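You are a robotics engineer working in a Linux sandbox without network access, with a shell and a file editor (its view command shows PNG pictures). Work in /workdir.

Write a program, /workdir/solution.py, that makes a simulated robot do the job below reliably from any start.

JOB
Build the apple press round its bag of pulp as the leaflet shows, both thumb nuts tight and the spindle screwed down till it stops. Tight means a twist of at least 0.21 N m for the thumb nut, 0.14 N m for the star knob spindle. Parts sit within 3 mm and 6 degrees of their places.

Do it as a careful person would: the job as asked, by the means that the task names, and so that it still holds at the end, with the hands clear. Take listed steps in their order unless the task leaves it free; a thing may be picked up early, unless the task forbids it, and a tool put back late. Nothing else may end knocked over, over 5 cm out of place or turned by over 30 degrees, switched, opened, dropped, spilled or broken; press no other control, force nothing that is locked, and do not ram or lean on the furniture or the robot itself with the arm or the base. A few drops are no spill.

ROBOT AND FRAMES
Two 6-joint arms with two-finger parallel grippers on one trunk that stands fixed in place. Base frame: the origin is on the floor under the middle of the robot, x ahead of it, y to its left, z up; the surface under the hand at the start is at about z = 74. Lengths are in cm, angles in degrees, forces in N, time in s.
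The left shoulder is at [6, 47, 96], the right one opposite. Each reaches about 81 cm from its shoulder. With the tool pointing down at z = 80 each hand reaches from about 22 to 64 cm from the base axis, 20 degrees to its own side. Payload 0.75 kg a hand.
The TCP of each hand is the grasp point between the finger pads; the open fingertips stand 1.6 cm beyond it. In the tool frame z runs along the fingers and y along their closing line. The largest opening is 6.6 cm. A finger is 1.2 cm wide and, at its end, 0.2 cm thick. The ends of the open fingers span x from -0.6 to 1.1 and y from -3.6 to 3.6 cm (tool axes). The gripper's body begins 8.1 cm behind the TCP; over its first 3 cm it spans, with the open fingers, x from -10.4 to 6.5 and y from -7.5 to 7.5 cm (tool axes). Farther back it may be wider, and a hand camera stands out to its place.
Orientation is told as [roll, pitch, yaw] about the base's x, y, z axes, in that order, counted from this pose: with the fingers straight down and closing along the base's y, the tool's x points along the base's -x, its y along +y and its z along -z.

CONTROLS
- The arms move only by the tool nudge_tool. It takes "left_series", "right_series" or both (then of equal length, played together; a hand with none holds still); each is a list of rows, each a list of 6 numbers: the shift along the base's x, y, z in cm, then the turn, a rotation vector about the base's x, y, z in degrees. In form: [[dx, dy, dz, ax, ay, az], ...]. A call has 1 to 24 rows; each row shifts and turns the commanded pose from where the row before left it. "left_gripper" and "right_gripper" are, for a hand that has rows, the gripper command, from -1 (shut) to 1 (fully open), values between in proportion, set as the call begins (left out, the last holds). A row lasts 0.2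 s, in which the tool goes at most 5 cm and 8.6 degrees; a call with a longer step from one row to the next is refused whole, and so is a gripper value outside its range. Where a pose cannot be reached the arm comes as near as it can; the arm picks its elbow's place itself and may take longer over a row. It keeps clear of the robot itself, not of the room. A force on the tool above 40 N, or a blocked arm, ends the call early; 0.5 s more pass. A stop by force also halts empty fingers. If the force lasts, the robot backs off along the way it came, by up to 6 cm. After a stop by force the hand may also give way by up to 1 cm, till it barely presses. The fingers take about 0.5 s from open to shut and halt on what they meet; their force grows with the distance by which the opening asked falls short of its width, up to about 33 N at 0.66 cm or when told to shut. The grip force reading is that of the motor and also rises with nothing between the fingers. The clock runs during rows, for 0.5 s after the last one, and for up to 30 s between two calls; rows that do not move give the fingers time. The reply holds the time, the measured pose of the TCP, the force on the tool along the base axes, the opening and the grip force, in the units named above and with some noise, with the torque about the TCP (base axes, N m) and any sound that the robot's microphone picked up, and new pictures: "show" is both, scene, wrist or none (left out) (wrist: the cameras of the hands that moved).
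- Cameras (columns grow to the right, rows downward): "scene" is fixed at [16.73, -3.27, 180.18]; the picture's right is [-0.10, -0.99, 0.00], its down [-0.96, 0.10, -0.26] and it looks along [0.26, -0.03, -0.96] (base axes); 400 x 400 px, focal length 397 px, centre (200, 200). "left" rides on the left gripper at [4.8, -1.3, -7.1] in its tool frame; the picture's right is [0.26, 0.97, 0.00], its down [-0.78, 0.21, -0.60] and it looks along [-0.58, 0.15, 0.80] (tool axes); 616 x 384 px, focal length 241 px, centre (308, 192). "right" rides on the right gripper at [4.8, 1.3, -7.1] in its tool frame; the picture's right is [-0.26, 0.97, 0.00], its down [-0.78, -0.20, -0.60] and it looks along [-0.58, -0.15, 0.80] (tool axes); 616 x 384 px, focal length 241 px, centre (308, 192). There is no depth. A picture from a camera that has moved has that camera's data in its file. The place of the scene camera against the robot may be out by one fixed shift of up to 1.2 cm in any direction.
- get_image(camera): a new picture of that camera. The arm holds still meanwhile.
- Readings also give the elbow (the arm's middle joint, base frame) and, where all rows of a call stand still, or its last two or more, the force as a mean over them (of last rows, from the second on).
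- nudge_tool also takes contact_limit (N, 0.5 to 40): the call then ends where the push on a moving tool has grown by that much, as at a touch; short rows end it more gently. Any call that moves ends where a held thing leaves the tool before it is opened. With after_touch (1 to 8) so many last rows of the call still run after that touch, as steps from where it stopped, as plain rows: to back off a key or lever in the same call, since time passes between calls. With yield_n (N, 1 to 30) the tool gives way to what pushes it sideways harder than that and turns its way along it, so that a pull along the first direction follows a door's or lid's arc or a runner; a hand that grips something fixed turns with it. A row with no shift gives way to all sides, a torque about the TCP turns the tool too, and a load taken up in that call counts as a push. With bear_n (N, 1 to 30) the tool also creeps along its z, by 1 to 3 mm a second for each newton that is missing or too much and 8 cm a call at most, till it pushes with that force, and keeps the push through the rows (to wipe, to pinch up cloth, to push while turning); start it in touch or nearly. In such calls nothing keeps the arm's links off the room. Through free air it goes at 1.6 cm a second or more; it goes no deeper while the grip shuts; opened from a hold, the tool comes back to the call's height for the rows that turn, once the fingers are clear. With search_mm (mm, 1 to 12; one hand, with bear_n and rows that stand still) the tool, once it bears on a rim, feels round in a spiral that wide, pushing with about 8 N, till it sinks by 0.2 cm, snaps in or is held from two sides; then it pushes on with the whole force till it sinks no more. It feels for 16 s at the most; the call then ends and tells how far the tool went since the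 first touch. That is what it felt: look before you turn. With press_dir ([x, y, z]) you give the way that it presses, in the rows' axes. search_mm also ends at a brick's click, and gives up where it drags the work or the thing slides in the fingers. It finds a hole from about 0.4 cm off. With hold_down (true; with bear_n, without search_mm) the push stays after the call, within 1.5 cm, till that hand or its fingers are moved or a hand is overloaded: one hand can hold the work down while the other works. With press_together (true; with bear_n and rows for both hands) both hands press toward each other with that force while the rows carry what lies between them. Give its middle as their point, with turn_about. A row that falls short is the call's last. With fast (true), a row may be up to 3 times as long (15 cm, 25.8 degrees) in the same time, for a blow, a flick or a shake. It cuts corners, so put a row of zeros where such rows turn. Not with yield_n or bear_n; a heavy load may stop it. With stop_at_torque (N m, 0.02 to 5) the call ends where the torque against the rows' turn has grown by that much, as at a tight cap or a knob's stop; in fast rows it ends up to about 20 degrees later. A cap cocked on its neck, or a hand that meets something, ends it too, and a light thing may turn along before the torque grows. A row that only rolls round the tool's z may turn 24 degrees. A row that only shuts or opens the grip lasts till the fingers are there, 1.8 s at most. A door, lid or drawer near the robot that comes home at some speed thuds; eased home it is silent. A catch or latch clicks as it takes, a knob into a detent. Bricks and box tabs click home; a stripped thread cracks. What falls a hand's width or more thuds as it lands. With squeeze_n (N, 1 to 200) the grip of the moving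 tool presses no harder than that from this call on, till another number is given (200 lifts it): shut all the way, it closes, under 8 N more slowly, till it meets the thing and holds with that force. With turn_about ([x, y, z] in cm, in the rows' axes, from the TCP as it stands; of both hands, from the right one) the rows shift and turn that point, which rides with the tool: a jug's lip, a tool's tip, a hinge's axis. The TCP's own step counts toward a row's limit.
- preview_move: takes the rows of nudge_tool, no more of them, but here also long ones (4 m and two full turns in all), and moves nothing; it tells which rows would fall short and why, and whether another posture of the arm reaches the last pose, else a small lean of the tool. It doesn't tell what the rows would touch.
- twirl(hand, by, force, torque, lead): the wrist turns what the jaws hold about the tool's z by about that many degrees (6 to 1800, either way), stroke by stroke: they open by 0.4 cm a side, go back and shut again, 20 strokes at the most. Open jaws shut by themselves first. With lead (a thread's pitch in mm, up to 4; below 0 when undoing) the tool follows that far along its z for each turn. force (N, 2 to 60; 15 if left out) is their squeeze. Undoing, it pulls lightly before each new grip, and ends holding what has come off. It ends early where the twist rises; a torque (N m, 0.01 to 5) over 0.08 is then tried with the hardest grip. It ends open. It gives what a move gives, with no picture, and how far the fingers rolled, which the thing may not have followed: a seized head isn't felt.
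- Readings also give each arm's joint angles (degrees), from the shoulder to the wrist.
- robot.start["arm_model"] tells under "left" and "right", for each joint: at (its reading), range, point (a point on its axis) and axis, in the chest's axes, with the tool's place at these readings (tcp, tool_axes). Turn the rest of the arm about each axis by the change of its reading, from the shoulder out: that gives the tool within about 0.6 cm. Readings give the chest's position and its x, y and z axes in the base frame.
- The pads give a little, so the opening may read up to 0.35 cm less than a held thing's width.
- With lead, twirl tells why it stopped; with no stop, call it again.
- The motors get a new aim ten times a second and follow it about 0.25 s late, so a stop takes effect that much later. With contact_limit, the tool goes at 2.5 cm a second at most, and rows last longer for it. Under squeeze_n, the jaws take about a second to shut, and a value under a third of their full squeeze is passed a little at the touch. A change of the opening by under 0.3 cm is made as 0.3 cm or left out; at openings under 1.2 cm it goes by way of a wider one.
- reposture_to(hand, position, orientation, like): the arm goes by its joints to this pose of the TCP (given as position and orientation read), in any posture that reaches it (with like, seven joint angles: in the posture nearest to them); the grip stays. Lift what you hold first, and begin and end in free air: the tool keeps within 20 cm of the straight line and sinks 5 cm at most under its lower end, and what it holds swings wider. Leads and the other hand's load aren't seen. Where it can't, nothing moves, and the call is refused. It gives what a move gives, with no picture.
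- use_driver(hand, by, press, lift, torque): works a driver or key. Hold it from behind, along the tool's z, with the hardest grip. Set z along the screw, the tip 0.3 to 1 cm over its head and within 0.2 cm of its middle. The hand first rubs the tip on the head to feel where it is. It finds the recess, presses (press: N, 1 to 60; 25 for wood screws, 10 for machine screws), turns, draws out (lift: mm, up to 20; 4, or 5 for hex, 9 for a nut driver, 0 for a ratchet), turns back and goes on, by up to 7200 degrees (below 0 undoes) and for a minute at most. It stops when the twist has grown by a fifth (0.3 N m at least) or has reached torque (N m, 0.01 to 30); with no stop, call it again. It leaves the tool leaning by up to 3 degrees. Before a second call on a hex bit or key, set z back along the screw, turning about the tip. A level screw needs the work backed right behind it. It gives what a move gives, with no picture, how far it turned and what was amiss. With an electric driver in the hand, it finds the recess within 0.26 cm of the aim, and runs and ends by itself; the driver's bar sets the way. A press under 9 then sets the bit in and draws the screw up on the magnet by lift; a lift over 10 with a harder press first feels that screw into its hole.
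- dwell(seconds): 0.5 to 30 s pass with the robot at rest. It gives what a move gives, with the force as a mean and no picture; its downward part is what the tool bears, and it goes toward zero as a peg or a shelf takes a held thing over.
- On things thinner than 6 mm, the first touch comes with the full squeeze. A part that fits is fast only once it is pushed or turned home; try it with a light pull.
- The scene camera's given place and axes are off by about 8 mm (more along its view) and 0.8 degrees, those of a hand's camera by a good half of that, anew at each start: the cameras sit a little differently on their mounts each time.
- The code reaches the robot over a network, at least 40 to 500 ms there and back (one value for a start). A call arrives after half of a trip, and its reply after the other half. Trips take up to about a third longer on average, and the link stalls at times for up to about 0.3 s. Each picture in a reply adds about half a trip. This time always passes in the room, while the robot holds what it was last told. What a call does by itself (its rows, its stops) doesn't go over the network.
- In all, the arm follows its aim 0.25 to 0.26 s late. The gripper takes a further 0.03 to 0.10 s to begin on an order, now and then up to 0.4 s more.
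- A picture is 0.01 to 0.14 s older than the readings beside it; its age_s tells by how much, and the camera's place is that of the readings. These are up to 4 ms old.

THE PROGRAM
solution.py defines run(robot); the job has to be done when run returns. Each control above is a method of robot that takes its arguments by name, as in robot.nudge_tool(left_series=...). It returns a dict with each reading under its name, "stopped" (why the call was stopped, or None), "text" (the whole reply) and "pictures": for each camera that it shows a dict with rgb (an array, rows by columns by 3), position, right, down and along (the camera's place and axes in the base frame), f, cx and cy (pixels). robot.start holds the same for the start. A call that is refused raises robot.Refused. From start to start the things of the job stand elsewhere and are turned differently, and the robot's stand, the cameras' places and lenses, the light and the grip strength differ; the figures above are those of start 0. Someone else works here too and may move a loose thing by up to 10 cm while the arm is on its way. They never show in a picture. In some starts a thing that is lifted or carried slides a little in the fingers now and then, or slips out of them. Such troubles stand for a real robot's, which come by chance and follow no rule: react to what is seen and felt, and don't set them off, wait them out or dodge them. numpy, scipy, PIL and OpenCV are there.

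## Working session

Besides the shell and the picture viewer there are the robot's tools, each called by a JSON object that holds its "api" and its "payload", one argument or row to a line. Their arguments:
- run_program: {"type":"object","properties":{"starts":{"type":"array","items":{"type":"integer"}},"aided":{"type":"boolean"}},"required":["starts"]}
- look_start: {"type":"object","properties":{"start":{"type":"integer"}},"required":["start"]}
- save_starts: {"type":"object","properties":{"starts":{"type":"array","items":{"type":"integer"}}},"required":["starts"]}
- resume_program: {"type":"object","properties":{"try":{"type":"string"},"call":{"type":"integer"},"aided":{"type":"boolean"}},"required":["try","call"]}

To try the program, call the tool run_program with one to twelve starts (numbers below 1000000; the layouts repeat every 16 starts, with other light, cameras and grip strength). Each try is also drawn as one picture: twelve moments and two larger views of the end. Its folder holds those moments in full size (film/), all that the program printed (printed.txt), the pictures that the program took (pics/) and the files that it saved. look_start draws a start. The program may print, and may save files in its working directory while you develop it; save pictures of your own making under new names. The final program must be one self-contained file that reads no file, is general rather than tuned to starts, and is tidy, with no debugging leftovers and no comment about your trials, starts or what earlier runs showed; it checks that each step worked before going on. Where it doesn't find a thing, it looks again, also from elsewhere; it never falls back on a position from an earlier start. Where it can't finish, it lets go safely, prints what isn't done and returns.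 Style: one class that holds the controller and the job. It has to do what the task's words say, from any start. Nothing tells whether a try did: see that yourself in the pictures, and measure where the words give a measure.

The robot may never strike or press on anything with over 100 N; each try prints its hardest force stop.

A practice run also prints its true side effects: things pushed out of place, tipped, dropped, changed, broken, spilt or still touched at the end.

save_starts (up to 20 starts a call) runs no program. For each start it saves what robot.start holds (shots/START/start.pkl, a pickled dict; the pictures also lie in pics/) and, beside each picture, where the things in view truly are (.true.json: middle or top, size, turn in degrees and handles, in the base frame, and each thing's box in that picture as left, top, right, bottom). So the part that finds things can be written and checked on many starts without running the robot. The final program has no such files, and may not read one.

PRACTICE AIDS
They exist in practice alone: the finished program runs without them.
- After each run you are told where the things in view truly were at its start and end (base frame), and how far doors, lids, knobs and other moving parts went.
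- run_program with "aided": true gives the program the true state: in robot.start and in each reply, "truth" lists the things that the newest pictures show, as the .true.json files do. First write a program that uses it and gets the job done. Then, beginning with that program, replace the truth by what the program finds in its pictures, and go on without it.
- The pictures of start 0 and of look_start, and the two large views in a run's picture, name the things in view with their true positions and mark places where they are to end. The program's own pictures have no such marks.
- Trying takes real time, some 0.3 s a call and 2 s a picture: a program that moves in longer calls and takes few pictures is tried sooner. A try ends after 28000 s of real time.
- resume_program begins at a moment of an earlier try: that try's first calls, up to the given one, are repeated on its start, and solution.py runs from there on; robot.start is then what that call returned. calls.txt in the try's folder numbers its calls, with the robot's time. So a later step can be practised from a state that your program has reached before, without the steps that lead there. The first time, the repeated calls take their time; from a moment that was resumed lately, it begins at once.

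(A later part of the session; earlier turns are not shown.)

```bash
cd /workdir && cat src/d_kit.py src/e_ctl.py
```

```text
# ---------------------------------------------------------------- the kit

TABLE_HEIGHT = 74.0
BOARD_TOP = 0.85
BOARD = (-18.0, 14.0, -39.0, 39.0)
TABLE = (-22.0, 60.0, -80.0, 75.0)
POST_Y, POST_SHOULDER, ROD_TOP = 9.8, 11.68, 18.5
SOCKET_RIM, SOCKET_FLOOR = 4.7, 3.5
SOCKETS = [spin(Z, 90 + 36 * k) @ shift(5.3) for k in range(10)]
HOLDERS = [shift(x, y) for x in (-8.5, 0, 8.5) for y in (34, 28.2, 22.4, 16.6) if x >= 0 or y > 25]
HOLDER_RIM = 2.27
CUP = shift(1.9, -34.5)
UPRIGHT = spin(Z, np.arange(0, 360, 10.0))


def holds(width, yaws, tilts, heights, depth, price=0.0, x=0.0, y=0.0):
    """Ways to hold a part: the fingertips reach `depth` beyond the point (x, y, height)."""
    yaw, tilt, height = grid(yaws, tilts, heights).T
    poses = shift(x, y, height) @ pointing(yaw, tilt) @ shift(-TIP[X], 0, depth - TIP[Z])
    return [Rec(pose=pose, width=width, price=price + (lean / 45) ** 2)
            for pose, lean in zip(poses, tilt)]


def kind(name, shape, turns, ways):
    """A sort of part; `turns` are the turns that leave it looking the same."""
    return Rec(name=name, shape=shape, skin=skin(shape, 0.45), turns=turns, holds=ways)


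STAVE = kind("stave", [box(0.98, 2.37, 0, 8.5, step=0.3)], UPRIGHT[::18],
             holds(0.98, [90], span(60, 6), [7.5], 0.7) + holds(2.37, [0], span(60, 6), [7.5], 0.6, 0.3)
             + holds(2.37, [0], span(60, 6), [7.95], 0.4, 0.8)
             + holds(2.56, [-22.5, 22.5], span(54, 6), [7.5], 0.5, 1.5)
             + holds(2.56, [-22.5, 22.5], span(54, 6), [7.95], 0.4, 2.0))
HOOP = kind("hoop", [drum(6.49, 1.4, 1.78, bore=4.64, ends=[1]), drum(6.49, 0, 1.4, bore=6.1, ends=[0])],
            UPRIGHT, holds(1.85, [0], span(36, 6), [1.2], 0.6, y=5.56)
            + holds(1.85, [0], span(36, 6), [1.2], 0.6, y=-5.56))
BAG = kind("bag", lathe([(3.7, 0), (4.2, 0.7), (4.2, 4.9), (3.3, 5.6), (1.0, 6.0)])
           + [drum(0.95, 6.0, 8.05, top=1.285, ends=[1])], UPRIGHT,
           holds(2.2, [0], span(42, 6), [7.2], 0.6))
PLATE = kind("plate", [drum(4.2, 0, 1.42), drum(2.0, 1.42, 3.8, ends=[1])], UPRIGHT,
             holds(4.0, [0], span(42, 6), [2.8], 0.7))
SLEEVE = kind("sleeve", [drum(0.858, 0, 3.6, bore=0.42, step=0.25)],
              np.vstack([UPRIGHT, shift(z=3.6) @ spin(X, 180) @ UPRIGHT]),
              holds(1.72, [0], span(90, 6), [2.4], 0.5))
BEAM = kind("beam", [box(3.16, 22.58, 0, 1.55)] + [
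    Rec(kind="wires", pose=shift(y=y), edges=ring(r, 1.55, 0.25))
    for y, r in ((-POST_Y, 0.43), (0, 0.6), (POST_Y, 0.43))], UPRIGHT[::18],
    holds(3.16, [90], span(42, 6), [0.9], 0.55))
NUT = kind("nut", [drum(1.456, 0.45, 1.6, bore=0.37, step=0.25), drum(0.9, 0, 0.45, bore=0.37, step=0)],
           UPRIGHT, holds(2.91, [0], span(42, 6), [1.05], 0.5))
SPINDLE = kind("spindle", [drum(0.5, 0, 5.3, ends=[0], step=0.25), drum(1.04, 5.3, 6.3, ends=[0]),
                           drum(2.2, 6.3, 7.8)], UPRIGHT,
               holds(4.2, [0], span(90, 6), [7.05], 0.6))


def place(pose, entry=0.0, drops=(0.0,)):
    """Where a part rests, how high above that it meets its seat, and from where it may be let go."""
    return Rec(pose=pose, entry=entry, rise=entry + 1.0, drops=np.array(drops))


def fixtures():
    """The table, the parts board with its holders, and the base of the press."""
    x0, x1, y0, y1 = BOARD
    rim = [(x0, y0, BOARD_TOP), (x1, y0, BOARD_TOP), (x1, y1, BOARD_TOP), (x0, y1, BOARD_TOP)]
    shape = [slab(-4, TABLE, 0, step=0), slab(-1, BOARD, BOARD_TOP, step=0),
             wires(zip(rim, rim[1:] + rim[:1]), 1.5),
             box(14.4, 23.5, 0, 2.0, step=0), box(4, 2.2, 3.0, 4.4, x=-8, step=0),
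             drum(7.47, 1.5, 3.3, step=0), drum(7.47, 3.3, 4.37, bore=7.15, step=0),
             Rec(kind="wires", pose=EYE, edges=ring(7.47, 4.37, 0.7))]
    for side in (-1, 1):
        shape.append(wires([((-5.2, 11.77 * side, 2.0), (5.2, 11.77 * side, 2.0)),
                            ((7.2 * side, -9.7, 2.0), (7.2 * side, 9.7, 2.0))], 0.8))
        post = [drum(1.3, 2.0, 4.0, top=0.9, step=0), drum(0.885, 4.0, POST_SHOULDER, ends=[1]),
                drum(0.378, POST_SHOULDER, ROD_TOP - 0.1, ends=[])]
        shape += placed(post, shift(y=POST_Y * side))
    for socket in SOCKETS:
        shape += placed([box(1.6, 3.0, 3.0, SOCKET_RIM, step=0)], socket)
    for holder in HOLDERS:
        shape += placed([box(1.72, 3.17, BOARD_TOP, HOLDER_RIM, step=0.8)], holder)
    shape += placed([drum(1.6, BOARD_TOP, 3.8, bore=0.7, ends=[1])], CUP)
    shape += [box(0.56, 0.56, BOARD_TOP, 2.1, -8.8, y, step=0) for y in (16.7, 22.5)]
    shape += [box(5.6, 1.4, BOARD_TOP, 2.1, 10.5, y, step=0) for y in (-19.5, -32.5)]
    return shape


# ---------------------------------------------------------------- controller and job

class Trouble(Exception):
    """A step didn't work out."""


FINGER_SKIN = skin(FINGER[:1], 0.45), skin(FINGER[1:], 1.0)
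HAND_CORNERS = np.vstack([solid.corners for solid in FINGER[:1] + PALM + camera_body("left")])
BACK_OFF, SPARE, LET_GO, HALT_PRICE = 3.5, 1.1, 0.6, 2.0
ARM_GAP = 2.5
MISS_WEIGHTS = np.array([1, 1, 0.4, 0.07, 0.07, 0.07])
RELUCTANCE = np.array([0.08, 0.12, 0.09, 0.03, 0.03, 0.02])
SIGHT = unit(np.array([-0.27, 0.0, 1.0]))
CALIBRATION_DOUBT = np.array([1.5, 1.5, 1.5, 4, 4, 4] + [3] * 3 + [2] * 3 + [0.15] * 3 + [0.3] * 3)
FIX_NOISE = np.diag(np.square([0.02] * 3 + [0.04] * 3))


class PressBuilder:
    def __init__(self, robot):
        self.robot = robot
        self.base = EYE
        self.fixed = fixtures()
        self.parts = []
        self.arms = {hand: Rec(
            aim=None, trim=np.zeros(6), calibration=np.zeros(18), fixes=[], synced=False,
            mount=camera_mount(hand), held=None, grip=None,
            palm=skin(PALM + camera_body(hand), 1.1)) for hand in SIDE}
        self.note_reply(robot.start)
        for arm in self.arms.values():
            arm.aim = arm.joints + sag(arm.joints)

    # -- readings and the arms' model

    def note_reply(self, reply):
        for hand, arm in self.arms.items():
            pose = shift(*reply[f"{hand}_position"])
            turn = Rotation.from_euler("xyz", reply[f"{hand}_orientation"], degrees=True)
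            pose[:3, :3] = turn.as_matrix()
            arm.joints = unchain(hand, inv(shoulder(hand)) @ pose @ spin(Y, 180))
            arm.width = reply[f"{hand}_grip_width"]
            arm.force = np.array(reply[f"{hand}_contact_force"])
            arm.torque = np.array(reply[f"{hand}_ft_torque"])
        return reply

    def call(self, control, **arguments):
        return self.note_reply(getattr(self.robot, control)(**arguments))

    def ends(self, hand, calibration=None):
        """The calibrated shoulder pose, joint offsets and tool offset."""
        c = self.arms[hand].calibration if calibration is None else calibration
        return self.base @ shoulder(hand) @ motion(c[6:12]), c[:6], motion(c[12:])

    def tool(self, hand, joints=None, calibration=None):
        """Where the tool truly is at these joint readings (by default, the newest)."""
        root, offsets, flange = self.ends(hand, calibration)
        joints = self.arms[hand].joints if joints is None else joints
        return root @ chain(hand, joints + offsets)[1] @ flange

    def joints_for(self, hand, tool):
        root, offsets, flange = self.ends(hand)
        return unchain(hand, inv(root) @ tool @ inv(flange)) - offsets

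    def spine(self, hand, joints):
        """The elbow, the wrist and the back of the gripper."""
        root, offsets, _ = self.ends(hand)
        elbow, tool = [root @ pose for pose in chain(hand, joints + offsets)]
        return np.concatenate([elbow[..., None, :3, 3],
                               moved(tool, np.array([[0, 0, -20.0], [0, 0, -17.0]]))], -2)

    def body(self, hand, joints=None, width=None):
        """The arm and its gripper as a shape."""
        arm = self.arms[hand]
        joints = arm.joints if joints is None else joints
        elbow, wrist, back = self.spine(hand, joints)
        gripper = mirrored(FINGER, arm.width if width is None else width) + PALM + camera_body(hand)
        return placed(gripper, self.tool(hand, joints)) + link(elbow, wrist) + link(wrist, back)

    # -- what stands where

    def pose_of(self, part):
        for hand, arm in self.arms.items():
            if arm.held is part:
                return self.tool(hand) @ arm.grip
        return part.pose

    def things(self, *leave_out):
        """The fixtures and every part whose place is known."""
        shape = list(self.fixed)
        for part in self.parts:
            if part.pose is not None and not any(part is other for other in leave_out):
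                shape += placed(part.kind.shape, self.pose_of(part))
        return shape

    def clearance(self, hand, joints, obstacles, width=None, load=None, cap=2.0):
        """The least gap from the arm, and the points `load` that it carries, to the obstacles."""
        arm, joints = self.arms[hand], np.reshape(joints, (-1, 6))
        sets = [(arm.palm, 0.6)] + ([] if load is None else [(load, 0.0)])
        for points, pad in zip(FINGER_SKIN, (0.0, 0.4)):
            one = points + (0, (arm.width if width is None else width) / 2, 0)
            sets.append((np.vstack([one, one * (1, -1, 1)]), pad))
        local = np.vstack([points for points, _ in sets])
        pads = np.concatenate([np.full(len(points), pad) for points, pad in sets])
        gaps = distance(obstacles, moved(self.tool(hand, joints), local).reshape(-1, 3), cap + 0.6)
        elbow, wrist, back = np.moveaxis(self.spine(hand, joints), 1, 0)
        axis = np.stack([back] + [wrist + (elbow - wrist) * k / 12 for k in range(13)], 1)
        links = distance(obstacles, axis.reshape(-1, 3), cap + LINK_RADIUS) - LINK_RADIUS
        return np.minimum((gaps.reshape(len(joints), -1) - pads).min(1),
                          links.reshape(len(joints), -1).min(1))

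    def load_of(self, hand):
        arm = self.arms[hand]
        return None if arm.held is None else moved(arm.grip, arm.held.kind.skin)

    # -- moving

    def send(self, hand, aims, **options):
        """Runs the arm through these joint commands."""
        arm = self.arms[hand]
        poses = chain(hand, np.vstack([arm.aim, aims]))[1]
        rows = []
        before = arm.joints  #dbg
        for row in step_between(poses[:-1], poses[1:]):
            count = int(max(norm(row[:3]) / 4.5, norm(row[3:]) / 8)) + 1
            rows += [(row / count).tolist()] * count
        for first in range(0, len(rows), 24):
            reply = self.call("nudge_tool", **{f"{hand}_series": rows[first:first + 24]}, **options)
            if reply["stopped"] or any("out of reach" in key for key in reply):
                arm.aim, arm.synced = arm.joints + sag(arm.joints) + arm.trim, False
                raise Trouble(f"the {hand} arm stopped short: {reply['stopped']}")
        rec("send", hand, arm.aim, np.array(aims), before, arm.joints, arm.trim, reply["clock"], arm.held is not None, arm.force)  #dbg
        arm.aim = np.array(aims[-1])

    def follow(self, hand, path):
        """Runs the arm through these joint readings, making up for sag and friction."""
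        arm = self.arms[hand]
        way = np.diff(np.vstack([arm.joints, path]), axis=0)
        way[0] = np.where(abs(path[-1] - path[0]) > 0.3, path[-1] - path[0], way[0])
        way = np.where(abs(path[-1] - path[0]) > 0.3, way, path[-1] - arm.joints)
        self.send(hand, path + sag(path) + arm.trim + FRICTION * np.clip(way / 0.05, -1, 1))

    def sync(self, hand):
        """Sets the commanded pose to a known one. The hand has to be in free air."""
        arm = self.arms[hand]
        aim = np.clip(arm.joints, JOINT_LOW, JOINT_HIGH) + sag(arm.joints)
        pose = shoulder(hand) @ chain(hand, aim)[1] @ spin(Y, 180)
        angles = Rotation.from_matrix(pose[:3, :3]).as_euler("xyz", degrees=True)
        arm.synced = True
        try:
            self.call("reposture_to", hand=hand, position=pose[:3, 3].tolist(),
                      orientation=angles.tolist(), like=np.insert(aim, 2, 0).tolist())
        except self.robot.Refused:
            return
        arm.aim, arm.trim = aim, np.zeros(6)

    def sweep(self, hand, start, end, step):
        """Joint readings from start to end, so that no point of the hand moves more than `step`."""
        lengths = abs(end - start) * (1.2, 1.2, 0.8, 0.4, 0.45, 0.2)
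        count = int(norm(lengths) / step) + 1
        return start + (end - start) * np.arange(1, count + 1)[:, None] / count

    def route(self, hand, goal, margin=1.2):
        """Way points to these joint readings that keep clear of everything, or None."""
        arm = self.arms[hand]
        things, other, load = self.things(arm.held), self.body(OTHER[hand]), self.load_of(hand)

        def gaps(joints):
            return np.array([self.clearance(hand, joints, things, load=load, cap=margin),
                             self.clearance(hand, joints, other, load=load, cap=margin + ARM_GAP) - ARM_GAP])

        ends = np.array([arm.joints, goal])
        tools, at_ends = self.tool(hand, ends), gaps(ends).clip(None, margin) - 0.15
        if at_ends[1, 1] < 0:
            return None

        def clear(start, end):
            path = self.sweep(hand, start, end, 1.5)
            away = cdist(self.tool(hand, path)[:, :3, 3], tools[:, :3, 3])
            need = np.minimum((at_ends[:, None] + 0.15 * away).min(2), margin - 0.1)
            return all((gaps(path[k::3]) >= need[:, k::3]).all() for k in range(min(3, len(path))))

        def stations(k):
            """Poses over an end of the way, also drawn back toward the shoulder."""
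            back = unit((self.ends(hand)[0] - tools[k])[:3, 3] * (1, 1, 0))
            steps = [(0, 4), (0, 8), (3, 7), (0, 13), (5, 12), (10, 4), (10, 16), (18, 12), (16, 24)]
            joints = self.joints_for(hand, np.array(
                [shift(*(back * b + (0, 0, up))) @ tools[k] for b, up in steps]))
            return [ends[k]] + list(joints[slack(joints) > -3]) + [self.rest(hand)]

        first, last, known = stations(0), stations(1), {}

        def usable(k, index, joints):
            if (k, index) not in known:
                known[k, index] = not index or clear(ends[k], joints)
            return known[k, index]

        for i, j in sorted(np.ndindex(len(first), len(last)), key=lambda p: sum(p) + max(p)):
            if usable(0, i, first[i]) and usable(1, j, last[j]) and clear(first[i], last[j]):
                return [first[i]][:i] + [last[j]][:j] + [goal]
        return None

    def travel(self, hand, goal):
        """Takes the arm through free air to these joint readings."""
        arm = self.arms[hand]
        stops = self.route(hand, goal)
        if stops is None and norm(self.arms[OTHER[hand]].joints - self.rest(OTHER[hand])) > 5:
            way = self.route(OTHER[hand], self.rest(OTHER[hand]))
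            self.run_through(OTHER[hand], way or [])
            stops = self.route(hand, goal)
        if stops is None:
            raise Trouble(f"no free way for the {hand} arm")
        self.run_through(hand, stops)
        if not arm.synced:
            self.sync(hand)

    def run_through(self, hand, stops):
        arm = self.arms[hand]
        for stop in stops:
            count = len(self.sweep(hand, arm.joints, stop, 4.0 if arm.held is None else 2.5)) + 2
            eased = (1 - np.cos(np.pi * np.arange(1, count + 1) / count))[:, None] / 2
            self.follow(hand, arm.joints + (stop - arm.joints) * eased)

    def rest(self, hand):
        return np.array([12.0, -25, 112, 0, 80, 0])

    def set_opening(self, hand, width, **options):
        command = np.interp(width, (0, 1.01, 2.11, 3.31, 4.99, OPEN), (-1, -0.7, -0.35, 0, 0.5, 1))
        self.call("nudge_tool", **{f"{hand}_series": [[0.0] * 6], f"{hand}_gripper": float(command)},
                  **options)

    # -- looking

    def picture(self, camera):
        return view_of(self.robot.get_image(camera=camera)["pictures"][camera])

    def snap(self, hand):
        """A picture from a hand's camera, posed by the arm's readings."""
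        view = self.picture(hand)
        view.hand, view.width = hand, self.arms[hand].width
        view.joints = unchain(hand, inv(shoulder(hand)) @ view.pose @ inv(camera_mount(hand)))
        self.arms[hand].joints = view.joints
        view.other = self.arms[OTHER[hand]].joints, self.arms[OTHER[hand]].width
        return self.posed(view)

    def posed(self, view, change=EYE):
        tool = inv(change) @ self.tool(view.hand, view.joints)
        view.pose = tool @ self.arms[view.hand].mount
        view.robot = placed(mirrored(FINGER, view.width), tool) + self.body(
            OTHER[view.hand], *view.other)
        return view

    def landmarks(self):
        """What serves to place a camera, and what merely hides it."""
        steady = [part for part in self.parts if part.steady]
        rest = [part for part in self.parts if not part.steady]
        return self.things(*rest), self.things(*steady)[len(self.fixed):]

    def fix(self, view, doubt, start=EYE, reaches=(2, 1.5, 1, 1)):
        """Places a camera by the edges of the fixtures."""
        marks, others = self.landmarks()
        fit = align(placed(marks, start), view.pose, [view], placed(others, start), doubt, reaches)
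        fit.change = fit.change @ start
        return fit

    def learn(self, view, fit, doubt):
        """Adds a camera fix to the arm's calibration."""
        firm = fit.firmness + 1e-3 * np.eye(6)
        rest = np.linalg.solve(firm, fit.six / np.square(doubt)).clip(-0.5, 0.5)
        tool = inv(fit.change) @ view.pose @ inv(motion(rest))
        weight = np.linalg.cholesky(inv(inv(firm) + FIX_NOISE)).T
        self.arms[view.hand].fixes.append((view.joints, tool, weight))

    def calibrate(self, hand, rounds):
        """Fits joint offsets and the poses of shoulder and tool to the camera fixes."""
        arm = self.arms[hand]
        joints, cameras, weights = [np.array(column) for column in zip(*arm.fixes)]

        def misses(calibration):
            six = six_of(inv(cameras) @ self.tool(hand, joints, calibration) @ arm.mount)
            return (weights @ six[..., None])[..., 0]

        for _ in range(rounds):
            miss = misses(arm.calibration)
            trust = 1 / np.sqrt(1 + (miss ** 2).mean(1, keepdims=True) / 4)
            rates = np.array([((misses(arm.calibration + 0.01 * way) - miss) * trust).ravel() / 0.01
                              for way in np.eye(18)])
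            prior = 1 / CALIBRATION_DOUBT ** 2
            arm.calibration = arm.calibration - np.linalg.solve(
                rates @ rates.T + np.diag(prior),
                rates @ (miss * trust).ravel() + prior * arm.calibration)

    def look(self, *hands):
        """Pictures from the hands' cameras, placed as exactly as the fixtures in them allow."""
        views, doubt = [self.snap(hand) for hand in hands], [0.08] * 3 + [0.12] * 3
        for view in views:
            fit = self.fix(view, doubt)
            log("  fix", view.hand, round(fit.share, 2), fit.count, fit.six)  #dbg
            if fit.share > 0.4 and fit.count > 60:
                self.learn(view, fit, doubt)
                self.posed(view, fit.change)
                self.calibrate(view.hand, 1)
        return views

    def sight_poses(self, hand, target, headings, tilts, ranges):
        """Tool poses from which the camera has the target in the free part of its picture."""
        heading, tilt, away = grid(headings, tilts, ranges).T
        to_target = np.asarray(target) - self.ends(hand)[0][:3, 3]
        poses = pointing(heading + np.degrees(np.arctan2(to_target[1], to_target[0])), tilt)
        reach = self.arms[hand].mount[:3, 3] + away[:, None] * SIGHT
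        poses[:, :3, 3] = target - (poses[:, :3, :3] @ reach[..., None])[..., 0]
        return poses, np.c_[heading, tilt, away]

    def find_press(self):
        """Sets the press frame roughly, from the scene camera."""
        marks = self.landmarks()[0]
        for _ in range(3):
            view = self.picture("scene")
            view.robot = self.body("left") + self.body("right")
            poses = search(marks, [shift(48, 0, TABLE_HEIGHT) @ spin(Z, a) for a in span(20, 2)],
                           grid(span(16, 0.4), span(24, 0.4), [0]), [view], [], 2, 4, 300)
            fits = [align(placed(marks, pose), pose, [view], [], [2] * 6) for pose in poses]
            fit, pose = max(zip(fits, poses), key=lambda pair: pair[0].share)
            if fit.share > 0.55:
                x, y, _, _, _, yaw = six_of(fit.change @ pose)
                self.base = inv(shift(x, y, TABLE_HEIGHT) @ spin(Z, yaw))
                return
        raise Trouble("the press is not to be seen")

    def fit_mount(self, hand, views):
        """Finds how the camera sits on the gripper, from the fingers in its pictures."""
        mount = camera_mount(hand)
        own = [Rec(**{**vars(view), "pose": mount, "robot": [], "maps": {}}) for view in views]
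        edges = finger_edges(views[0].width)
        starts = search(edges, [EYE], grid(*[span(1.3, 0.1)] * 3), own[:4], [], 2, 2, 60)
        fits = [align(placed(edges, start), mount, own, [], [0.5] * 3 + [0.1] * 3, (5, 4, 3, 2, 1, 1))
                for start in starts]
        fit, start = max(zip(fits, starts), key=lambda pair: pair[0].share)
        self.arms[hand].mount = inv(fit.change @ start) @ mount

    def wide_fix(self, view):
        """Places a camera whose pose is only roughly known."""
        marks, doubt = self.landmarks()[0], [1.5] * 3 + [3] * 3
        fit = self.fix(view, doubt, reaches=(4, 3, 2, 1.5, 1, 1))
        if fit.share < 0.7:
            frame = view.pose
            starts = search(marks, frame @ spin(Z, span(10, 2)) @ inv(frame),
                            grid(span(6, 0.2), span(6, 0.2), span(1.5, 1.5)) @ frame[:3, :3].T,
                            [view], [], 2, 4)
            fits = [self.fix(view, doubt, start, (6, 4, 3, 2, 1.5, 1, 1)) for start in starts]
            fit = max(fits + [fit], key=lambda one: one.share)
        return fit, doubt

    def survey_views(self, hand, spots):
        """Pictures of these spots, each given with a heading and a tilt for the hand."""
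        views = []
        for x, y, heading, tilt in spots:
            poses, how = self.sight_poses(hand, (x, y, 0), heading + span(30, 15), tilt + span(30, 5),
                                          (26, 30, 34))
            joints = self.joints_for(hand, poses)
            front = moved(poses, PALM[1].corners)[..., X].max(1)
            good = (slack(joints) > 5) & (poses[:, Z, 3] > 22) & (front < 15)
            cost = norm((how - (heading, tilt, 26)) * (0.4, 1, 2), axis=1) + 1e3 * ~good
            for k in np.argsort(cost)[:8]:
                if good[k] and self.route(hand, joints[k], 2.0):
                    self.travel(hand, joints[k])
                    views.append(self.snap(hand))
                    break
        self.travel(hand, self.rest(hand))
        return views

    def survey(self):
        """Calibrates both arms on the fixtures. Returns the pictures, which cover the table."""
        views = []
        for hand, side in SIDE.items():
            spots = [(0, -4, 0, 20), (0, 0, 45, 35), (-2, 0, -45, 5), (-12, 0, 10, -5), (6, 8, -10, 40),
                     (-12, 18, 0, -10), (8, 20, -30, 10), (14, 30, 0, 25), (2, 32, 40, -10),
                     (-14, 38, 0, -10), (4, 45, -20, 5), (0, 12, 70, 45)]
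            own = self.survey_views(hand, [(x, -side * y, side * a, b) for x, y, a, b in spots])
            self.fit_mount(hand, own)
            for least in (0.62, 0.55):
                self.arms[hand].fixes = []
                for view in own:
                    fit, doubt = self.wide_fix(self.posed(view))
                    if fit.share > least and fit.count > 150:
                        self.learn(view, fit, doubt)
                        if least > 0.6:
                            self.calibrate(hand, 3)
                if len(self.arms[hand].fixes) < 5:
                    raise Trouble(f"the {hand} camera doesn't make out the press")
                self.calibrate(hand, 4)
            views += own
        return [self.posed(view) for view in views]

    def wake(self):
        """Opens the hands and draws them up and back to their resting places."""
        for hand, arm in self.arms.items():
            self.set_opening(hand, OPEN)
            high = shift(z=8) @ self.tool(hand)
            if self.tool(hand)[Z, 3] < TABLE_HEIGHT + 30 and slack(self.joints_for(hand, high)) > 0:
                self.run_through(hand, [self.joints_for(hand, high)])
            self.run_through(hand, [self.rest(hand)])
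            self.sync(hand)
```

```bash
cd /workdir && cat src/f_fine.py src/g_hand.py; cat solution.py devrun.py lg sv.py
```

```text
    # -- fine moves

    def correction(self, hand, tool, point):
        """The miss at a point of the tool, and a small change of the joints that takes it away."""
        joints = self.arms[hand].joints + np.vstack([np.zeros(6), np.eye(6)])
        misses = step_between(self.tool(hand, joints) @ shift(*point), tool @ shift(*point))
        rates = (misses[0] - misses[1:]) * MISS_WEIGHTS
        change = np.linalg.solve(rates @ rates.T + np.diag(RELUCTANCE ** 2),
                                 rates @ (misses[0] * MISS_WEIGHTS))
        return misses[0], change, norm(rates, axis=1) * abs(change)

    def steer(self, hand, tool, point=TIP, within=0.08, tries=5):
        """Brings a point of the tool to where this pose puts it. Returns the remaining miss."""
        arm = self.arms[hand]
        miss, change, effect = self.correction(hand, tool, point)
        for _ in range(tries):
            if norm(miss * MISS_WEIGHTS) < within:
                break
            goal, active = arm.joints + change, effect >= min(0.3 * within, effect.max())
            aim = goal + sag(goal) + arm.trim + FRICTION * np.sign(change)
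            self.send(hand, [np.where(active, aim, arm.aim)])
            miss, change, effect = self.correction(hand, tool, point)
            arm.trim = arm.trim + 0.4 * active * change.clip(-1, 1)
            rec("steer", hand, _, miss)  #dbg
        return miss[:3]

    def line(self, hand, start, end, step=0.7):
        """Joint readings along the straight way between two tool poses."""
        way = step_between(start, end)
        count = int(max(norm(way[:3]) / step, norm(way[3:]) / (6 * step))) + 1
        parts = np.arange(1, count + 1)[:, None] / count
        return self.joints_for(hand, stepped(start, way * parts))

    def glide(self, hand, end, step=0.7, start=None, point=TIP):
        """Moves the tool straight to a pose. Returns by how much a point of it falls short."""
        path = self.line(hand, self.tool(hand) if start is None else start, end, step)
        if slack(path).min() < -6:
            raise Trouble(f"the {hand} arm doesn't reach")
        self.follow(hand, path)
        return ((end - self.tool(hand)) @ shift(*point))[:3, 3]

    # -- choosing a hold

    def reach_cost(self, hand, tools, rises):
        """How awkward these tool poses are, also when drawn back and when lifted."""
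        joints = self.joints_for(hand, np.array(
            [tools, tools @ shift(z=-BACK_OFF), shift(z=rises) @ tools]))
        room = slack(joints).min(0)
        low = moved(tools, HAND_CORNERS)[..., Z].min(-1)
        roll = abs(joints[0][..., [3, 5]]).sum(-1)
        cost = 8 / (2 + room.clip(0, None)) + np.nan_to_num(roll / 200) ** 2
        return np.where((room > 1) & (low > 0.1), cost, np.inf)

    def room_cost(self, hand, tool, width, rise, obstacles):
        """How close the hand comes to other things at this pose, on the way there and above it."""
        poses = [tool @ shift(z=-back) for back in (0, BACK_OFF / 3, BACK_OFF)]
        poses += [shift(z=up) @ tool for up in np.arange(rise, 0, -1.5)]
        gap = self.clearance(hand, self.joints_for(hand, np.array(poses)), obstacles,
                             min(width, OPEN), cap=0.8).min()
        return np.inf if gap < 0.1 else 4 * max(0.8 - gap, 0) ** 2

    def plan(self, part, source, target):
        """The best way for one hand to take a part from one place to another, or None.

        Without a source, the part is in a hand already and keeps its hold.
        """
        kind, obstacles, best, ends = part.kind, self.things(part), None, []
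        hands = [hand for hand, arm in self.arms.items() if source or arm.held is part]
        ways = kind.holds if source else [
            Rec(pose=inv(self.arms[hands[0]].grip), width=self.arms[hands[0]].width + 0.1, price=0)]
        grips = np.array([hold.pose for hold in ways])[:, None]
        prices = np.array([hold.price for hold in ways])
        for one, spare in ((source, SPARE), (target, LET_GO))[source is None:]:
            drops = np.repeat(one.drops if one is target else [0], len(kind.turns))
            poses = one.pose @ np.resize(kind.turns, (len(drops), 4, 4))
            ends.append(Rec(poses=poses, drops=drops, rises=one.rise - drops, spare=spare,
                            tools=shift(z=drops) @ poses @ grips))
        for hand in hands:
            for end in ends:
                end.costs = self.reach_cost(hand, end.tools, end.rises) + end.drops
                end.checked = np.zeros(end.costs.shape, bool)
            for _ in range(500):
                totals = prices + sum(end.costs.min(1) for end in ends)
                k = totals.argmin()
                if totals[k] >= (np.inf if best is None else best.cost):
                    break
                choice = [end.costs[k].argmin() for end in ends]
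                fresh = [(end, j) for end, j in zip(ends, choice) if not end.checked[k, j]]
                if not fresh:
                    best = Rec(hand=hand, hold=ways[k], cost=totals[k], target=target,
                               start=ends[0].poses[choice[0]], goal=ends[-1].poses[choice[-1]],
                               drop=ends[-1].drops[choice[-1]])
                for end, j in fresh[-1:]:
                    end.checked[k, j] = True
                    end.costs[k, j] += self.room_cost(
                        hand, end.tools[k, j], ways[k].width + end.spare, end.rises[j], obstacles)
        return best

    def first_leg(self, part, target, halts):
        """The plan to start with: straight to the target, or to a halt for a new hold."""
        best = self.plan(part, part.place, target)
        for halt in halts:
            if best is not None and best.cost < 2 * HALT_PRICE:
                break
            last = self.plan(part, halt, target)
            first = last and self.plan(part, part.place, halt)
            if first and (best is None or first.cost + last.cost + HALT_PRICE < best.cost):
                first.cost += last.cost + HALT_PRICE
                best = first
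        return best

    # -- watching the work

    def watch(self, hand, part):
        """Puts the other hand's camera where it sees the held part across this hand's view."""
        other = OTHER[hand]
        arm, pose = self.arms[other], self.pose_of(part)
        points = moved(pose, part.kind.skin[::len(part.kind.skin) // 60 + 1])
        target = (points.mean(0) + pose[:3, 3]) / 2
        first = target - (self.tool(hand) @ self.arms[hand].mount)[:3, 3]
        obstacles = self.things() + self.body(hand)
        screens = self.things(part) + self.body(hand)
        tools = self.sight_poses(other, target, span(75, 15), np.arange(-10, 80, 10), (18, 22, 27, 33, 40))[0]
        tools = np.concatenate([self.tool(other)[None], tools])
        joints, rays = self.joints_for(other, tools), target - (tools @ arm.mount)[:, :3, 3]
        costs = (norm(rays, axis=1) / 10 + 4 * abs(unit(rays) @ unit(first)) ** 2
                 + 3 * (unit(rays)[:, Z] + 0.5) ** 2 + 1e3 * (slack(joints) < 4))
        costs[0] += 1e3 * (angle_between(rays[0], tools[0, :3, :3] @ SIGHT) > 18) - 0.5
        best = Rec(cost=100, index=None)
        for k in np.argsort(costs)[:120]:
            if costs[k] >= best.cost:
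                break
            cost = costs[k] + 4 * hidden(screens, target - rays[k], points).mean()
            if cost < best.cost and self.clearance(other, joints[k], obstacles, cap=4.5)[0] > 4:
                best = Rec(cost=cost, index=k)
        log("watch", best, None if best.index is None else (rays[best.index], unit(rays[best.index]) @ unit(first)))  #dbg
        if best.index and self.route(other, joints[best.index]):
            self.travel(other, joints[best.index])

    def match(self, part, views, frame, doubt, turns, shifts):
        """Fits a part to the views, from its supposed pose and the best of these changes to it."""
        pose, others, shape = self.pose_of(part), self.things(part), part.kind.shape
        starts = search(shape, frame @ turns @ inv(frame) @ pose, shifts @ frame[:3, :3].T, views, others,
                        1, 4)
        fits = []
        for start in [pose] + starts:
            fit = align(placed(shape, start), start @ inv(pose) @ frame, views, others, doubt,
                        (2, 1.5, 1, 1, 1))
            fit.pose = fit.change @ start
            fits.append(fit)
        return max(fits, key=lambda fit: fit.share + 0.02 * (fit is fits[0]))

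    def measure_grip(self, hand):
        """Finds how the held part sits in the fingers, with both hands' cameras."""
        arm = self.arms[hand]
        views = self.look(OTHER[hand], hand)
        frame = self.tool(hand) @ shift(*TIP) @ shift(z=-0.6)
        fit = self.match(arm.held, views, frame, [0.2, 0.15, 0.2, 3, 4, 3], spin(Y, span(12, 2)),
                         grid(span(0.8, 0.1), span(0.2, 0.1), span(0.8, 0.1)))
        log("grip", six_of(inv(frame) @ fit.pose @ inv(self.pose_of(arm.held)) @ frame), round(fit.share, 2), fit.count)  #dbg
        arm.grip = inv(self.tool(hand)) @ fit.pose
        show(self, views, arm.held)  #dbg
        return fit

    def check_part(self, part, hands, doubt=(0.15, 0.15, 0.05, 1.5, 1.5, 2)):
        """Measures a part that stands free."""
        views = self.look(*hands)
        fit = self.match(part, views, shift(*part.pose[:3, 3]), doubt, [EYE],
                         grid(span(0.6, 0.1), span(0.6, 0.1), [0]))
        log("part", step_between(part.pose, fit.pose), round(fit.share, 2), fit.count)  #dbg
        part.pose = fit.pose
        show(self, views, part)  #dbg
        return fit

    # -- taking and placing

    def fetch(self, part, plan):
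        """Takes hold of a part and lifts it."""
        hand, arm, hold = plan.hand, self.arms[plan.hand], plan.hold
        part.pose = plan.start
        self.set_opening(hand, min(hold.width + SPARE, OPEN))
        self.travel(hand, self.joints_for(hand, part.pose @ hold.pose @ shift(z=-BACK_OFF)))
        part.steady = False
        self.check_part(part, [hand], (0.15, 0.15, 0.03, 1, 1, 1))
        tool = part.pose @ hold.pose
        self.steer(hand, tool @ shift(z=-2.5), within=0.1)
        short = self.glide(hand, tool)
        miss = self.steer(hand, tool, within=0.08, tries=3)
        self.set_opening(hand, 0)
        log("at", short, miss, "shut", arm.width, hold.width, (self.tool(hand) - tool)[:3, 3])  #dbg
        arm.held, arm.grip = part, inv(self.tool(hand)) @ part.pose
        short = self.glide(hand, shift(z=part.place.rise) @ tool, 0.5)
        log("lift", short, arm.width, arm.force)  #dbg

    def deliver(self, plan):
        """Brings the held part into its place."""
        hand, arm, entry = plan.hand, self.arms[plan.hand], plan.target.entry

        def tool(height):
            return shift(z=height) @ plan.goal @ inv(arm.grip)

        self.travel(hand, self.joints_for(hand, tool(plan.target.rise)))
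        self.watch(hand, arm.held)
        inside, foot = max(entry - 0.7, plan.drop), arm.grip[:3, 3]
        for _ in range(4):
            self.steer(hand, tool(entry + 0.7), foot, 0.15)
            self.measure_grip(hand)
            self.steer(hand, tool(entry + 0.4), foot)
            lead = np.zeros(3)
            for _ in range(4):
                short = self.glide(hand, shift(*lead) @ tool(inside), 0.3, shift(*lead) @ tool(entry + 0.4), foot) - lead
                log("enter", lead, short, arm.force)  #dbg
                if short[Z] > -0.3:
                    break
                lead += 0.6 * short * (1, 1, 0)
                self.glide(hand, shift(*lead) @ tool(entry + 0.4))
            else:
                continue
            break
        else:
            raise Trouble(f"the {arm.held.kind.name} doesn't go in")
        if inside > plan.drop:
            short = self.glide(hand, tool(plan.drop), 0.5, tool(inside))
            log("seat", short, arm.force)  #dbg

    def release(self, plan):
        """Lets go of the part, draws back and looks at it."""
        hand, arm = plan.hand, self.arms[plan.hand]
        part, tool = arm.held, self.tool(hand)
        part.pose, part.place, arm.held = plan.goal, plan.target, None
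        self.set_opening(hand, min(plan.hold.width + LET_GO, OPEN))
        self.glide(hand, tool @ shift(z=-BACK_OFF))
        self.check_part(part, [OTHER[hand], hand], (0.15, 0.15, 0.15, 2, 2, 2))

    def move(self, part, plan):
        log("MOVE", part.kind.name, ps(plan))  #dbg
        self.fetch(part, plan)
        self.deliver(plan)
        self.release(plan)
import sys; sys.path.insert(0,'/workdir')
from devrun import *
@guard
def run(robot):
    b=restore(robot,'/workdir/runs/014_start0/survey.ck')
    for p in b.parts: p.place=place(p.pose,1.42 if p.kind is STAVE else 0.5)
    socks=[place(SOCKETS[k]@shift(z=3.5),1.2,(0,.4,.7)) for k in (8,7,9,6,5,0,4,1,3,2)]
    left=sorted(b.parts[:10],key=lambda p:(-p.pose[0,3],-p.pose[1,3]))
    while socks:
        for S in socks:
            for p in left:
                pl=b.first_leg(p,S,[x for x in socks[::-1] if x is not S][:4])
                if pl: break
            if pl: break
        b.move(p,pl)
        if pl.target is not S: b.move(p,b.plan(p,p.place,S))
        socks=[x for x in socks if x is not S]; left=[x for x in left if x is not p]
        checkpoint(b,'stave%d'%len(left))
"""Development harness: logging, picture store, checkpoints."""
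import pickle, time, sys, os, traceback
from viz import *
import press
def log(*a):
    with open('log.txt','a') as f: print(*a,file=f)
def slim(v): return Rec(**{**vars(v),'rgb':v.rgb.astype(np.uint8),'tone':None,'maps':{}})
def fat(v):
    w=view_of(dict(rgb=v.rgb,position=[0,0,0],right=[1,0,0],down=[0,1,0],along=[0,0,1],f=v.f,cx=0,cy=0)); v.rgb=w.rgb; v.tone=w.tone; return v
COUNT=[0,0]
def show(b,views,part,pose=None):
    pose=b.pose_of(part) if pose is None else pose; COUNT[1]+=1
    os.makedirs('s',exist_ok=True)
    pickle.dump(dict(views=[slim(v) for v in views],kind=part.kind.name,pose=pose,others=b.things(part)[len(b.fixed):],tools={h:b.tool(h) for h in b.arms}),open('s/%03d.pkl'%COUNT[1],'wb'))
    log('  [s%d call %d]'%(COUNT[1],COUNT[0]))
press.log=log; press.show=show
class Proxy:
    def __init__(s,robot,base=0): s.r=robot; s.start=robot.start; s.Refused=robot.Refused; COUNT[0]=base; s.last=None
    def __getattr__(s,name):
        f=getattr(s.r,name)
        def g(**k):
            COUNT[0]+=1; r=f(**k); s.last=r if 'clock' in r else s.last
            odd={k2:v for k2,v in r.items() if k2 not in KNOWN and not k2.startswith(('left_','right_','left joints allow','right joints allow'))}
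            if r.get('stopped') or odd: log('  !',COUNT[0],name,r.get('stopped'),odd)
            return r
        return g
KNOWN={'stopped','text','clock','chest position','chest axes','pictures','arm_model','truth','taken'}
def checkpoint(b,name):
    st={k:v for k,v in vars(b).items() if k!='robot'}
    st['parts']=[Rec(**{**vars(p),'kind':p.kind.name}) for p in b.parts]
    st['arms']={h:Rec(**{**vars(a),'held':None if a.held is None else [p is a.held for p in b.parts].index(True)}) for h,a in b.arms.items()}
    if 'views' in st: st['views']=[slim(v) for v in st['views']]
    pickle.dump((COUNT[0],st),open(name+'.ck','wb')); log('CHECKPOINT',name,COUNT[0],'cpu',round(time.process_time()),'clock',b.robot.last['clock'])
def restore(robot,path,cls=None):
    n,st=pickle.load(open(path,'rb')); b=(cls or PressBuilder).__new__(cls or PressBuilder); vars(b).update(st); b.fixed=fixtures()
    for p in b.parts: p.kind=getattr(press,p.kind.upper())
    for a in b.arms.values(): a.held=None if a.held is None else b.parts[a.held]
    if 'views' in st: b.views=[fat(v) for v in b.views]
    if robot: b.robot=Proxy(robot,n); b.note_reply(robot.start)
    return b
def guard(f):
    def run(robot):
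        t=time.time()
        try: f(robot)
        except Exception: log(traceback.format_exc()[-1500:])
        log('END calls',COUNT[0],'wall',round(time.time()-t),'cpu',round(time.process_time()))
    return run
def ps(p):
    if p is None: return 'none'
    z=p.hold.pose[:3,2]
    return '%s w%.2f h%.2f t%d cost %.1f drop %.2f %s->%s'%(p.hand,p.hold.width,p.hold.pose[2,3],angle_between(z,np.array([0,0,-1.])),p.cost,p.drop,p.start[:3,3].round(1),p.goal[:3,3].round(1))
press.ps=ps
def rec(*a):
    with open('rec.pkl','ab') as f: pickle.dump(a,f)
def recs(d):
    out=[]
    with open(d+'/rec.pkl','rb') as f:
        while True:
            try: out.append(pickle.load(f))
            except EOFError: return out
press.rec=rec
#!/bin/bash
d=$(ls -d /workdir/runs/* | tail -1); echo $d; tail -n ${1:-70} $d/log.txt | cut -c1-${2:-220}
"""sv.py RUN n1 n2 ... : shows stored fits"""
from devrun import *
import glob
d=glob.glob('/workdir/runs/%s*'%sys.argv[1])[0]; ims=[]; raw='-r' in sys.argv; wide='-w' in sys.argv
for n in [a for a in sys.argv[2:] if a[0]!='-']:
    D=pickle.load(open(d+'/s/%03d.pkl'%int(n),'rb')); K=getattr(press,D['kind'].upper()); S=placed(K.shape,D['pose']); P=moved(D['pose'],K.skin); c=(P.max(0)+P.min(0))/2; r=norm(P-c,axis=1).max()*1.25+.8
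    for v in D['views']:
        v=fat(v)
        if wide: ims.append(draw(v,None if raw else S+fixtures(),D['others'],sc=1.4,text=n+v.hand))
        else: ims.append(draw(v,None if raw else S,fixtures()+D['others'],sc=min(8,200/(r*241/norm(v.pose[:3,3]-c))),crop=(c,200),text=n+v.hand))
sheet(ims,min(len(ims),2 if wide else 4))
```

View /workdir/start0/pics/000_scene.png

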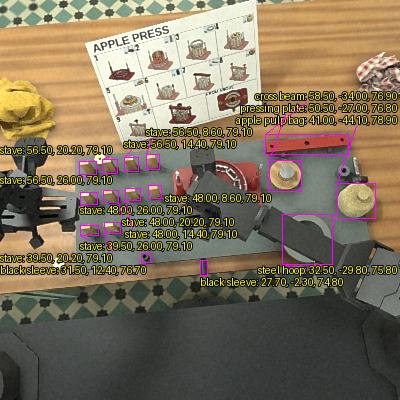

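```bash
cd /workdir && cat viz.py && ls runs runs/021_start0 && cat runs/021_start0/log.txt | head -80 | cut -c1-200; ls start0 start0/pics shots/0
```

```text
import numpy as np, cv2, pickle
from PIL import Image
from press import *
np.set_printoptions(precision=2,suppress=True,linewidth=190)
def draw(view,shape=None,others=[],sc=2,crop=None,pts=None,text=''):
    im=cv2.resize(view.rgb.clip(0,255).astype(np.uint8),None,fx=sc,fy=sc,interpolation=cv2.INTER_CUBIC)
    def dot(p,col):
        if np.all(np.abs(p)<3000): cv2.circle(im,(int(((p[0]+.5)*sc-.5)*16),int(((p[1]+.5)*sc-.5)*16)),16,col,-1,cv2.LINE_AA,4)
    if shape:
        e=seen_edges(view,shape,others)
        if len(e):
            uv,n=edge_normals(view,e); o,c=nearest_edge(view,uv,n,1)
            for p,a,b in zip(uv,o,c): dot(p,(0,255,0) if b>0 and abs(a)<.9 else (0,80,255))
    if pts is not None:
        for p in project(view,np.array(pts,float)): dot(p,(255,0,255))
    if crop is not None:
        c=project(view,np.array(crop[0],float)[None])[0]*sc; r=int(crop[1])
        im=cv2.warpAffine(im,np.float32([[1,0,r-int(c[0])],[0,1,r-int(c[1])]]),(2*r,2*r))
    if view.rgb.shape[1]>400: im=im[::-1,::-1]
    im=np.ascontiguousarray(im)
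    if text: cv2.putText(im,text,(3,14),0,.5,(255,255,0),1,cv2.LINE_AA)
    return im
def sheet(ims,cols,out='/workdir/v/m.png'):
    w=max(i.shape[1] for i in ims);h=max(i.shape[0] for i in ims)
    M=np.zeros((h*((len(ims)+cols-1)//cols),w*cols,3),np.uint8)
    for k,i in enumerate(ims): M[k//cols*h:k//cols*h+i.shape[0],k%cols*w:k%cols*w+i.shape[1]]=i
    Image.fromarray(M).save(out)
OFF={**{k:(0,0) for k in(0,3,7,8,15)},1:(0,10),6:(0,10),**{k:(5,0) for k in(2,5,12,13)},**{k:(5,5) for k in(4,10,11,14)},9:(-5,-5)}
def origin(start): o=OFF[start%16]; return shift(48+o[0],-8+o[1],74)
runs:
002_start1
003_start0
004_start0
005_start0
006_start0
007_start0
007_start4
008_start0
009_start0
010_start0
011_start0
012_start0
013_start0
014_start0
015_start0
016_start0
017_start0
018_start0
019_start0
020_start0
021_start0

runs/021_start0:
calls.txt
film
film.png
log.txt
pics
printed.txt
rec.pkl
s
solution.py
stave1.ck
stave2.ck
stave3.ck
stave4.ck
stave5.ck
stave6.ck
stave7.ck
stave8.ck
stave9.ck
MOVE stave left w0.98 h8.36 t30 cost 5.1 drop 0.00 [ 8.5 34.   0.8]->[-5.  -1.6  3.5]
  fix left 0.71 616 [-0.04 -0.05  0.03 -0.03 -0.01 -0.04]
part [ 0.01 -0.04  0.   -0.14  0.09  0.21] 0.72 90
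  [s1 call 64]
at [-0.14 -0.1  -0.01] [-0.01 -0.06  0.05] shut 0.9 0.98 [-0.09  0.07 -0.12]
lift [ 0.09 -0.03  0.15] 0.9 [ 0.5  0.3 -3.9]
watch namespace(cost=np.float64(2.4248699961357647), index=np.int64(306)) (array([ 8.37, 15.25, -4.63]), np.float64(-0.1449523824730983))
  fix right 0.78 769 [-0.14  0.05  0.03  0.28  0.04 -0.12]
  fix left 0.8 118 [ 0.01 -0.01 -0.   -0.    0.07 -0.02]
grip [-0.05 -0.1  -0.07  0.41  0.56  0.58] 0.71 196
  [s2 call 80]
enter [0. 0. 0.] [ 0.03 -0.05  0.09] [ 0.4 -0.9  2.1]
seat [ 0.05  0.03 -0.43] [-3.   3.1  1.9]
  fix right 0.78 794 [-0.08  0.08  0.02  0.14  0.02 -0.06]
  fix left 0.81 161 [ 0.   -0.01 -0.   -0.01  0.08 -0.01]
part [-0.05 -0.01  0.05 -0.02  0.04 -0.76] 0.77 185
  [s3 call 91]
MOVE stave right w2.37 h8.48 t18 cost 1.2 drop 0.00 [-5.  -1.6  3.5]->[5.  1.6 3.5]
  fix right 0.79 311 [-0.02  0.01 -0.01  0.03  0.04  0.  ]
part [-0.11  0.05  0.01  0.26  0.23 -0.19] 0.78 93
  [s4 call 96]
at [0.03 0.06 0.03] [0.03 0.06 0.03] shut 2.26 2.37 [ 0.02 -0.02 -0.03]
lift [0.04 0.09 0.07] 2.26 [ 0.8  0.3 -3.6]
watch namespace(cost=np.float64(3.2437418300568286), index=np.int64(122)) (array([ -1.41, -19.91,  -9.26]), np.float64(0.2728054183179015))
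  fix left 0.75 194 [ 0.01  0.01 -0.04  0.04  0.05  0.02]
  fix right 0.8 215 [ 0.01  0.02  0.01  0.07 -0.02 -0.02]
grip [-0.01 -0.02  0.01 -0.32 -0.67  0.55] 0.77 176
  [s5 call 108]
enter [0. 0. 0.] [ 0.01 -0.08 -0.04] [0.9 1.3 2.3]
seat [-0.03 -0.02 -0.04] [0.9 1.9 2.4]
  fix left 0.74 212 [ 0.01  0.01  0.01  0.02  0.01 -0.01]
  fix right 0.79 262 [-0.    0.04  0.    0.02  0.   -0.  ]
part [ 0.05 -0.02 -0.04 -0.01 -0.03 -0.11] 0.79 178
  [s6 call 115]
CHECKPOINT stave9 115 cpu 4 clock 214.2
MOVE stave left w2.37 h8.47 t24 cost 4.9 drop 0.00 [ 8.5 28.2  0.8]->[-5.   1.6  3.5]
  fix left 0.6 220 [-0.03 -0.03  0.05  0.01  0.02 -0.01]
part [ 0.01  0.    0.01 -0.02  0.06  0.04] 0.83 90
  [s7 call 119]
at [ 0.05 -0.04 -0.09] [ 0.05 -0.04 -0.09] shut 2.26 2.37 [0.02 0.06 0.01]
lift [0.12 0.02 0.13] 2.26 [ 0.3  1.  -4.7]
watch namespace(cost=np.float64(3.1466830730984565), index=np.int64(488)) (array([-14.23,  21.87,  -6.94]), np.float64(-0.17609632866977684))
  fix right 0.74 770 [ 0.04 -0.04 -0.01 -0.05 -0.01 -0.06]
  fix left 0.75 412 [ 0.02  0.02 -0.05 -0.03 -0.03 -0.01]
grip [-0.05  0.05  0.01  0.25 -0.76 -0.21] 0.78 193
  [s8 call 135]
enter [0. 0. 0.] [-0.03 -0.03 -0.19] [0.1 0.8 1.9]
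seat [-0.03 -0.05 -0.01] [-4.6  7.7  0.2]
  fix right 0.74 779 [ 0.03 -0.03  0.02 -0.04 -0.03 -0.  ]
  fix left 0.77 512 [-0.02  0.01 -0.02 -0.03 -0.   -0.02]
part [ 0.04  0.    0.07 -0.53 -1.45  0.11] 0.8 185
  [s9 call 146]
MOVE stave right w0.98 h8.37 t6 cost 1.0 drop 0.00 [-5.   1.6  3.5]->[ 5.  -1.6  3.5]
  fix right 0.79 439 [ 0.01 -0.02 -0.04 -0.05  0.02 -0.03]
part [-0.07  0.06 -0.    0.17  0.18  0.37] 0.67 91
  [s10 call 152]
at [-0.06 -0.04 -0.04] [-0.06 -0.04 -0.04] shut 0.9 0.98 [ 0.04  0.03 -0.08]
lift [0.01 0.07 0.28] 0.9 [ 0.  -0.2 -3.8]
watch namespace(cost=np.float64(2.9122715711345704), index=np.int64(356)) (array([16.77, -6.37, -1.53]), np.float64(0.1475881160664291))
  fix left 0.72 190 [ 0.01  0.03 -0.04  0.04 -0.1  -0.06]
  fix right 0.79 51 [-0.03  0.02 -0.    0.01 -0.01  0.03]
grip [ 0.01  0.01 -0.06 -0.06 -0.13  0.67] 0.71 159
  [s11 call 170]
enter [0. 0. 0.] [-0.1  -0.2  -0.15] [12.5 10.4  2.1]
seat [-0.23 -0.29 -1.4 ] [8.3 8.  9.7]
  fix left 0.74 186 [ 0.01  0.02 -0.01  0.   -0.07 -0.05]
  fix right 0.83 83 [-0.05  0.02  0.02  0.03  0.01  0.01]
part [-0.66 -0.69  0.07 -0.25  0.22 -1.45] 0.42 187
  [s12 call 181]
CHECKPOINT stave8 181 cpu 7 clock 322.1
MOVE stave left w0.98 h8.36 t30 cost 7.9 drop 0.00 [ 8.5 22.4  0.8]->[-5.  -1.6  3.5]
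  fix left 0.73 350 [-0.01 -0.01  0.07  0.    0.04  0.01]
part [ 0.01 -0.03  0.    0.08  0.07 -0.27] 0.73 90
  [s13 call 186]
at [-0.07 -0.03 -0.19] [ 0.05  0.05 -0.02] shut 0.9 0.98 [-0.02 -0.05 -0.01]
lift [ 0.   -0.01  0.17] 0.9 [-0.4  0.  -3.9]
watch namespace(cost=np.float64(2.4114345288244965), index=np.int64(306)) (array([ 8.46, 15.2 , -4.63]), np.float64(-0.13286205762673667))
  fix right 0.8 766 [-0.04  0.03  0.03  0.06  0.07 -0.03]
  fix left 0.77 108 [-0.01 -0.01  0.01 -0.01  0.09 -0.02]
grip [-0.02 -0.03 -0.05  0.1  -0.02  0.12] 0.75 180
shots/0:
pics
start.pkl

start0:
pics

start0/pics:
000_left.json
000_left.png
000_right.json
000_right.png
000_scene.json
000_scene.png
```

```bash
cd /workdir && python sv.py 021 11 12 && cp v/m.png v/m1.png && python sv.py 021 11 12 -w -r
```

```text
(no output)
```

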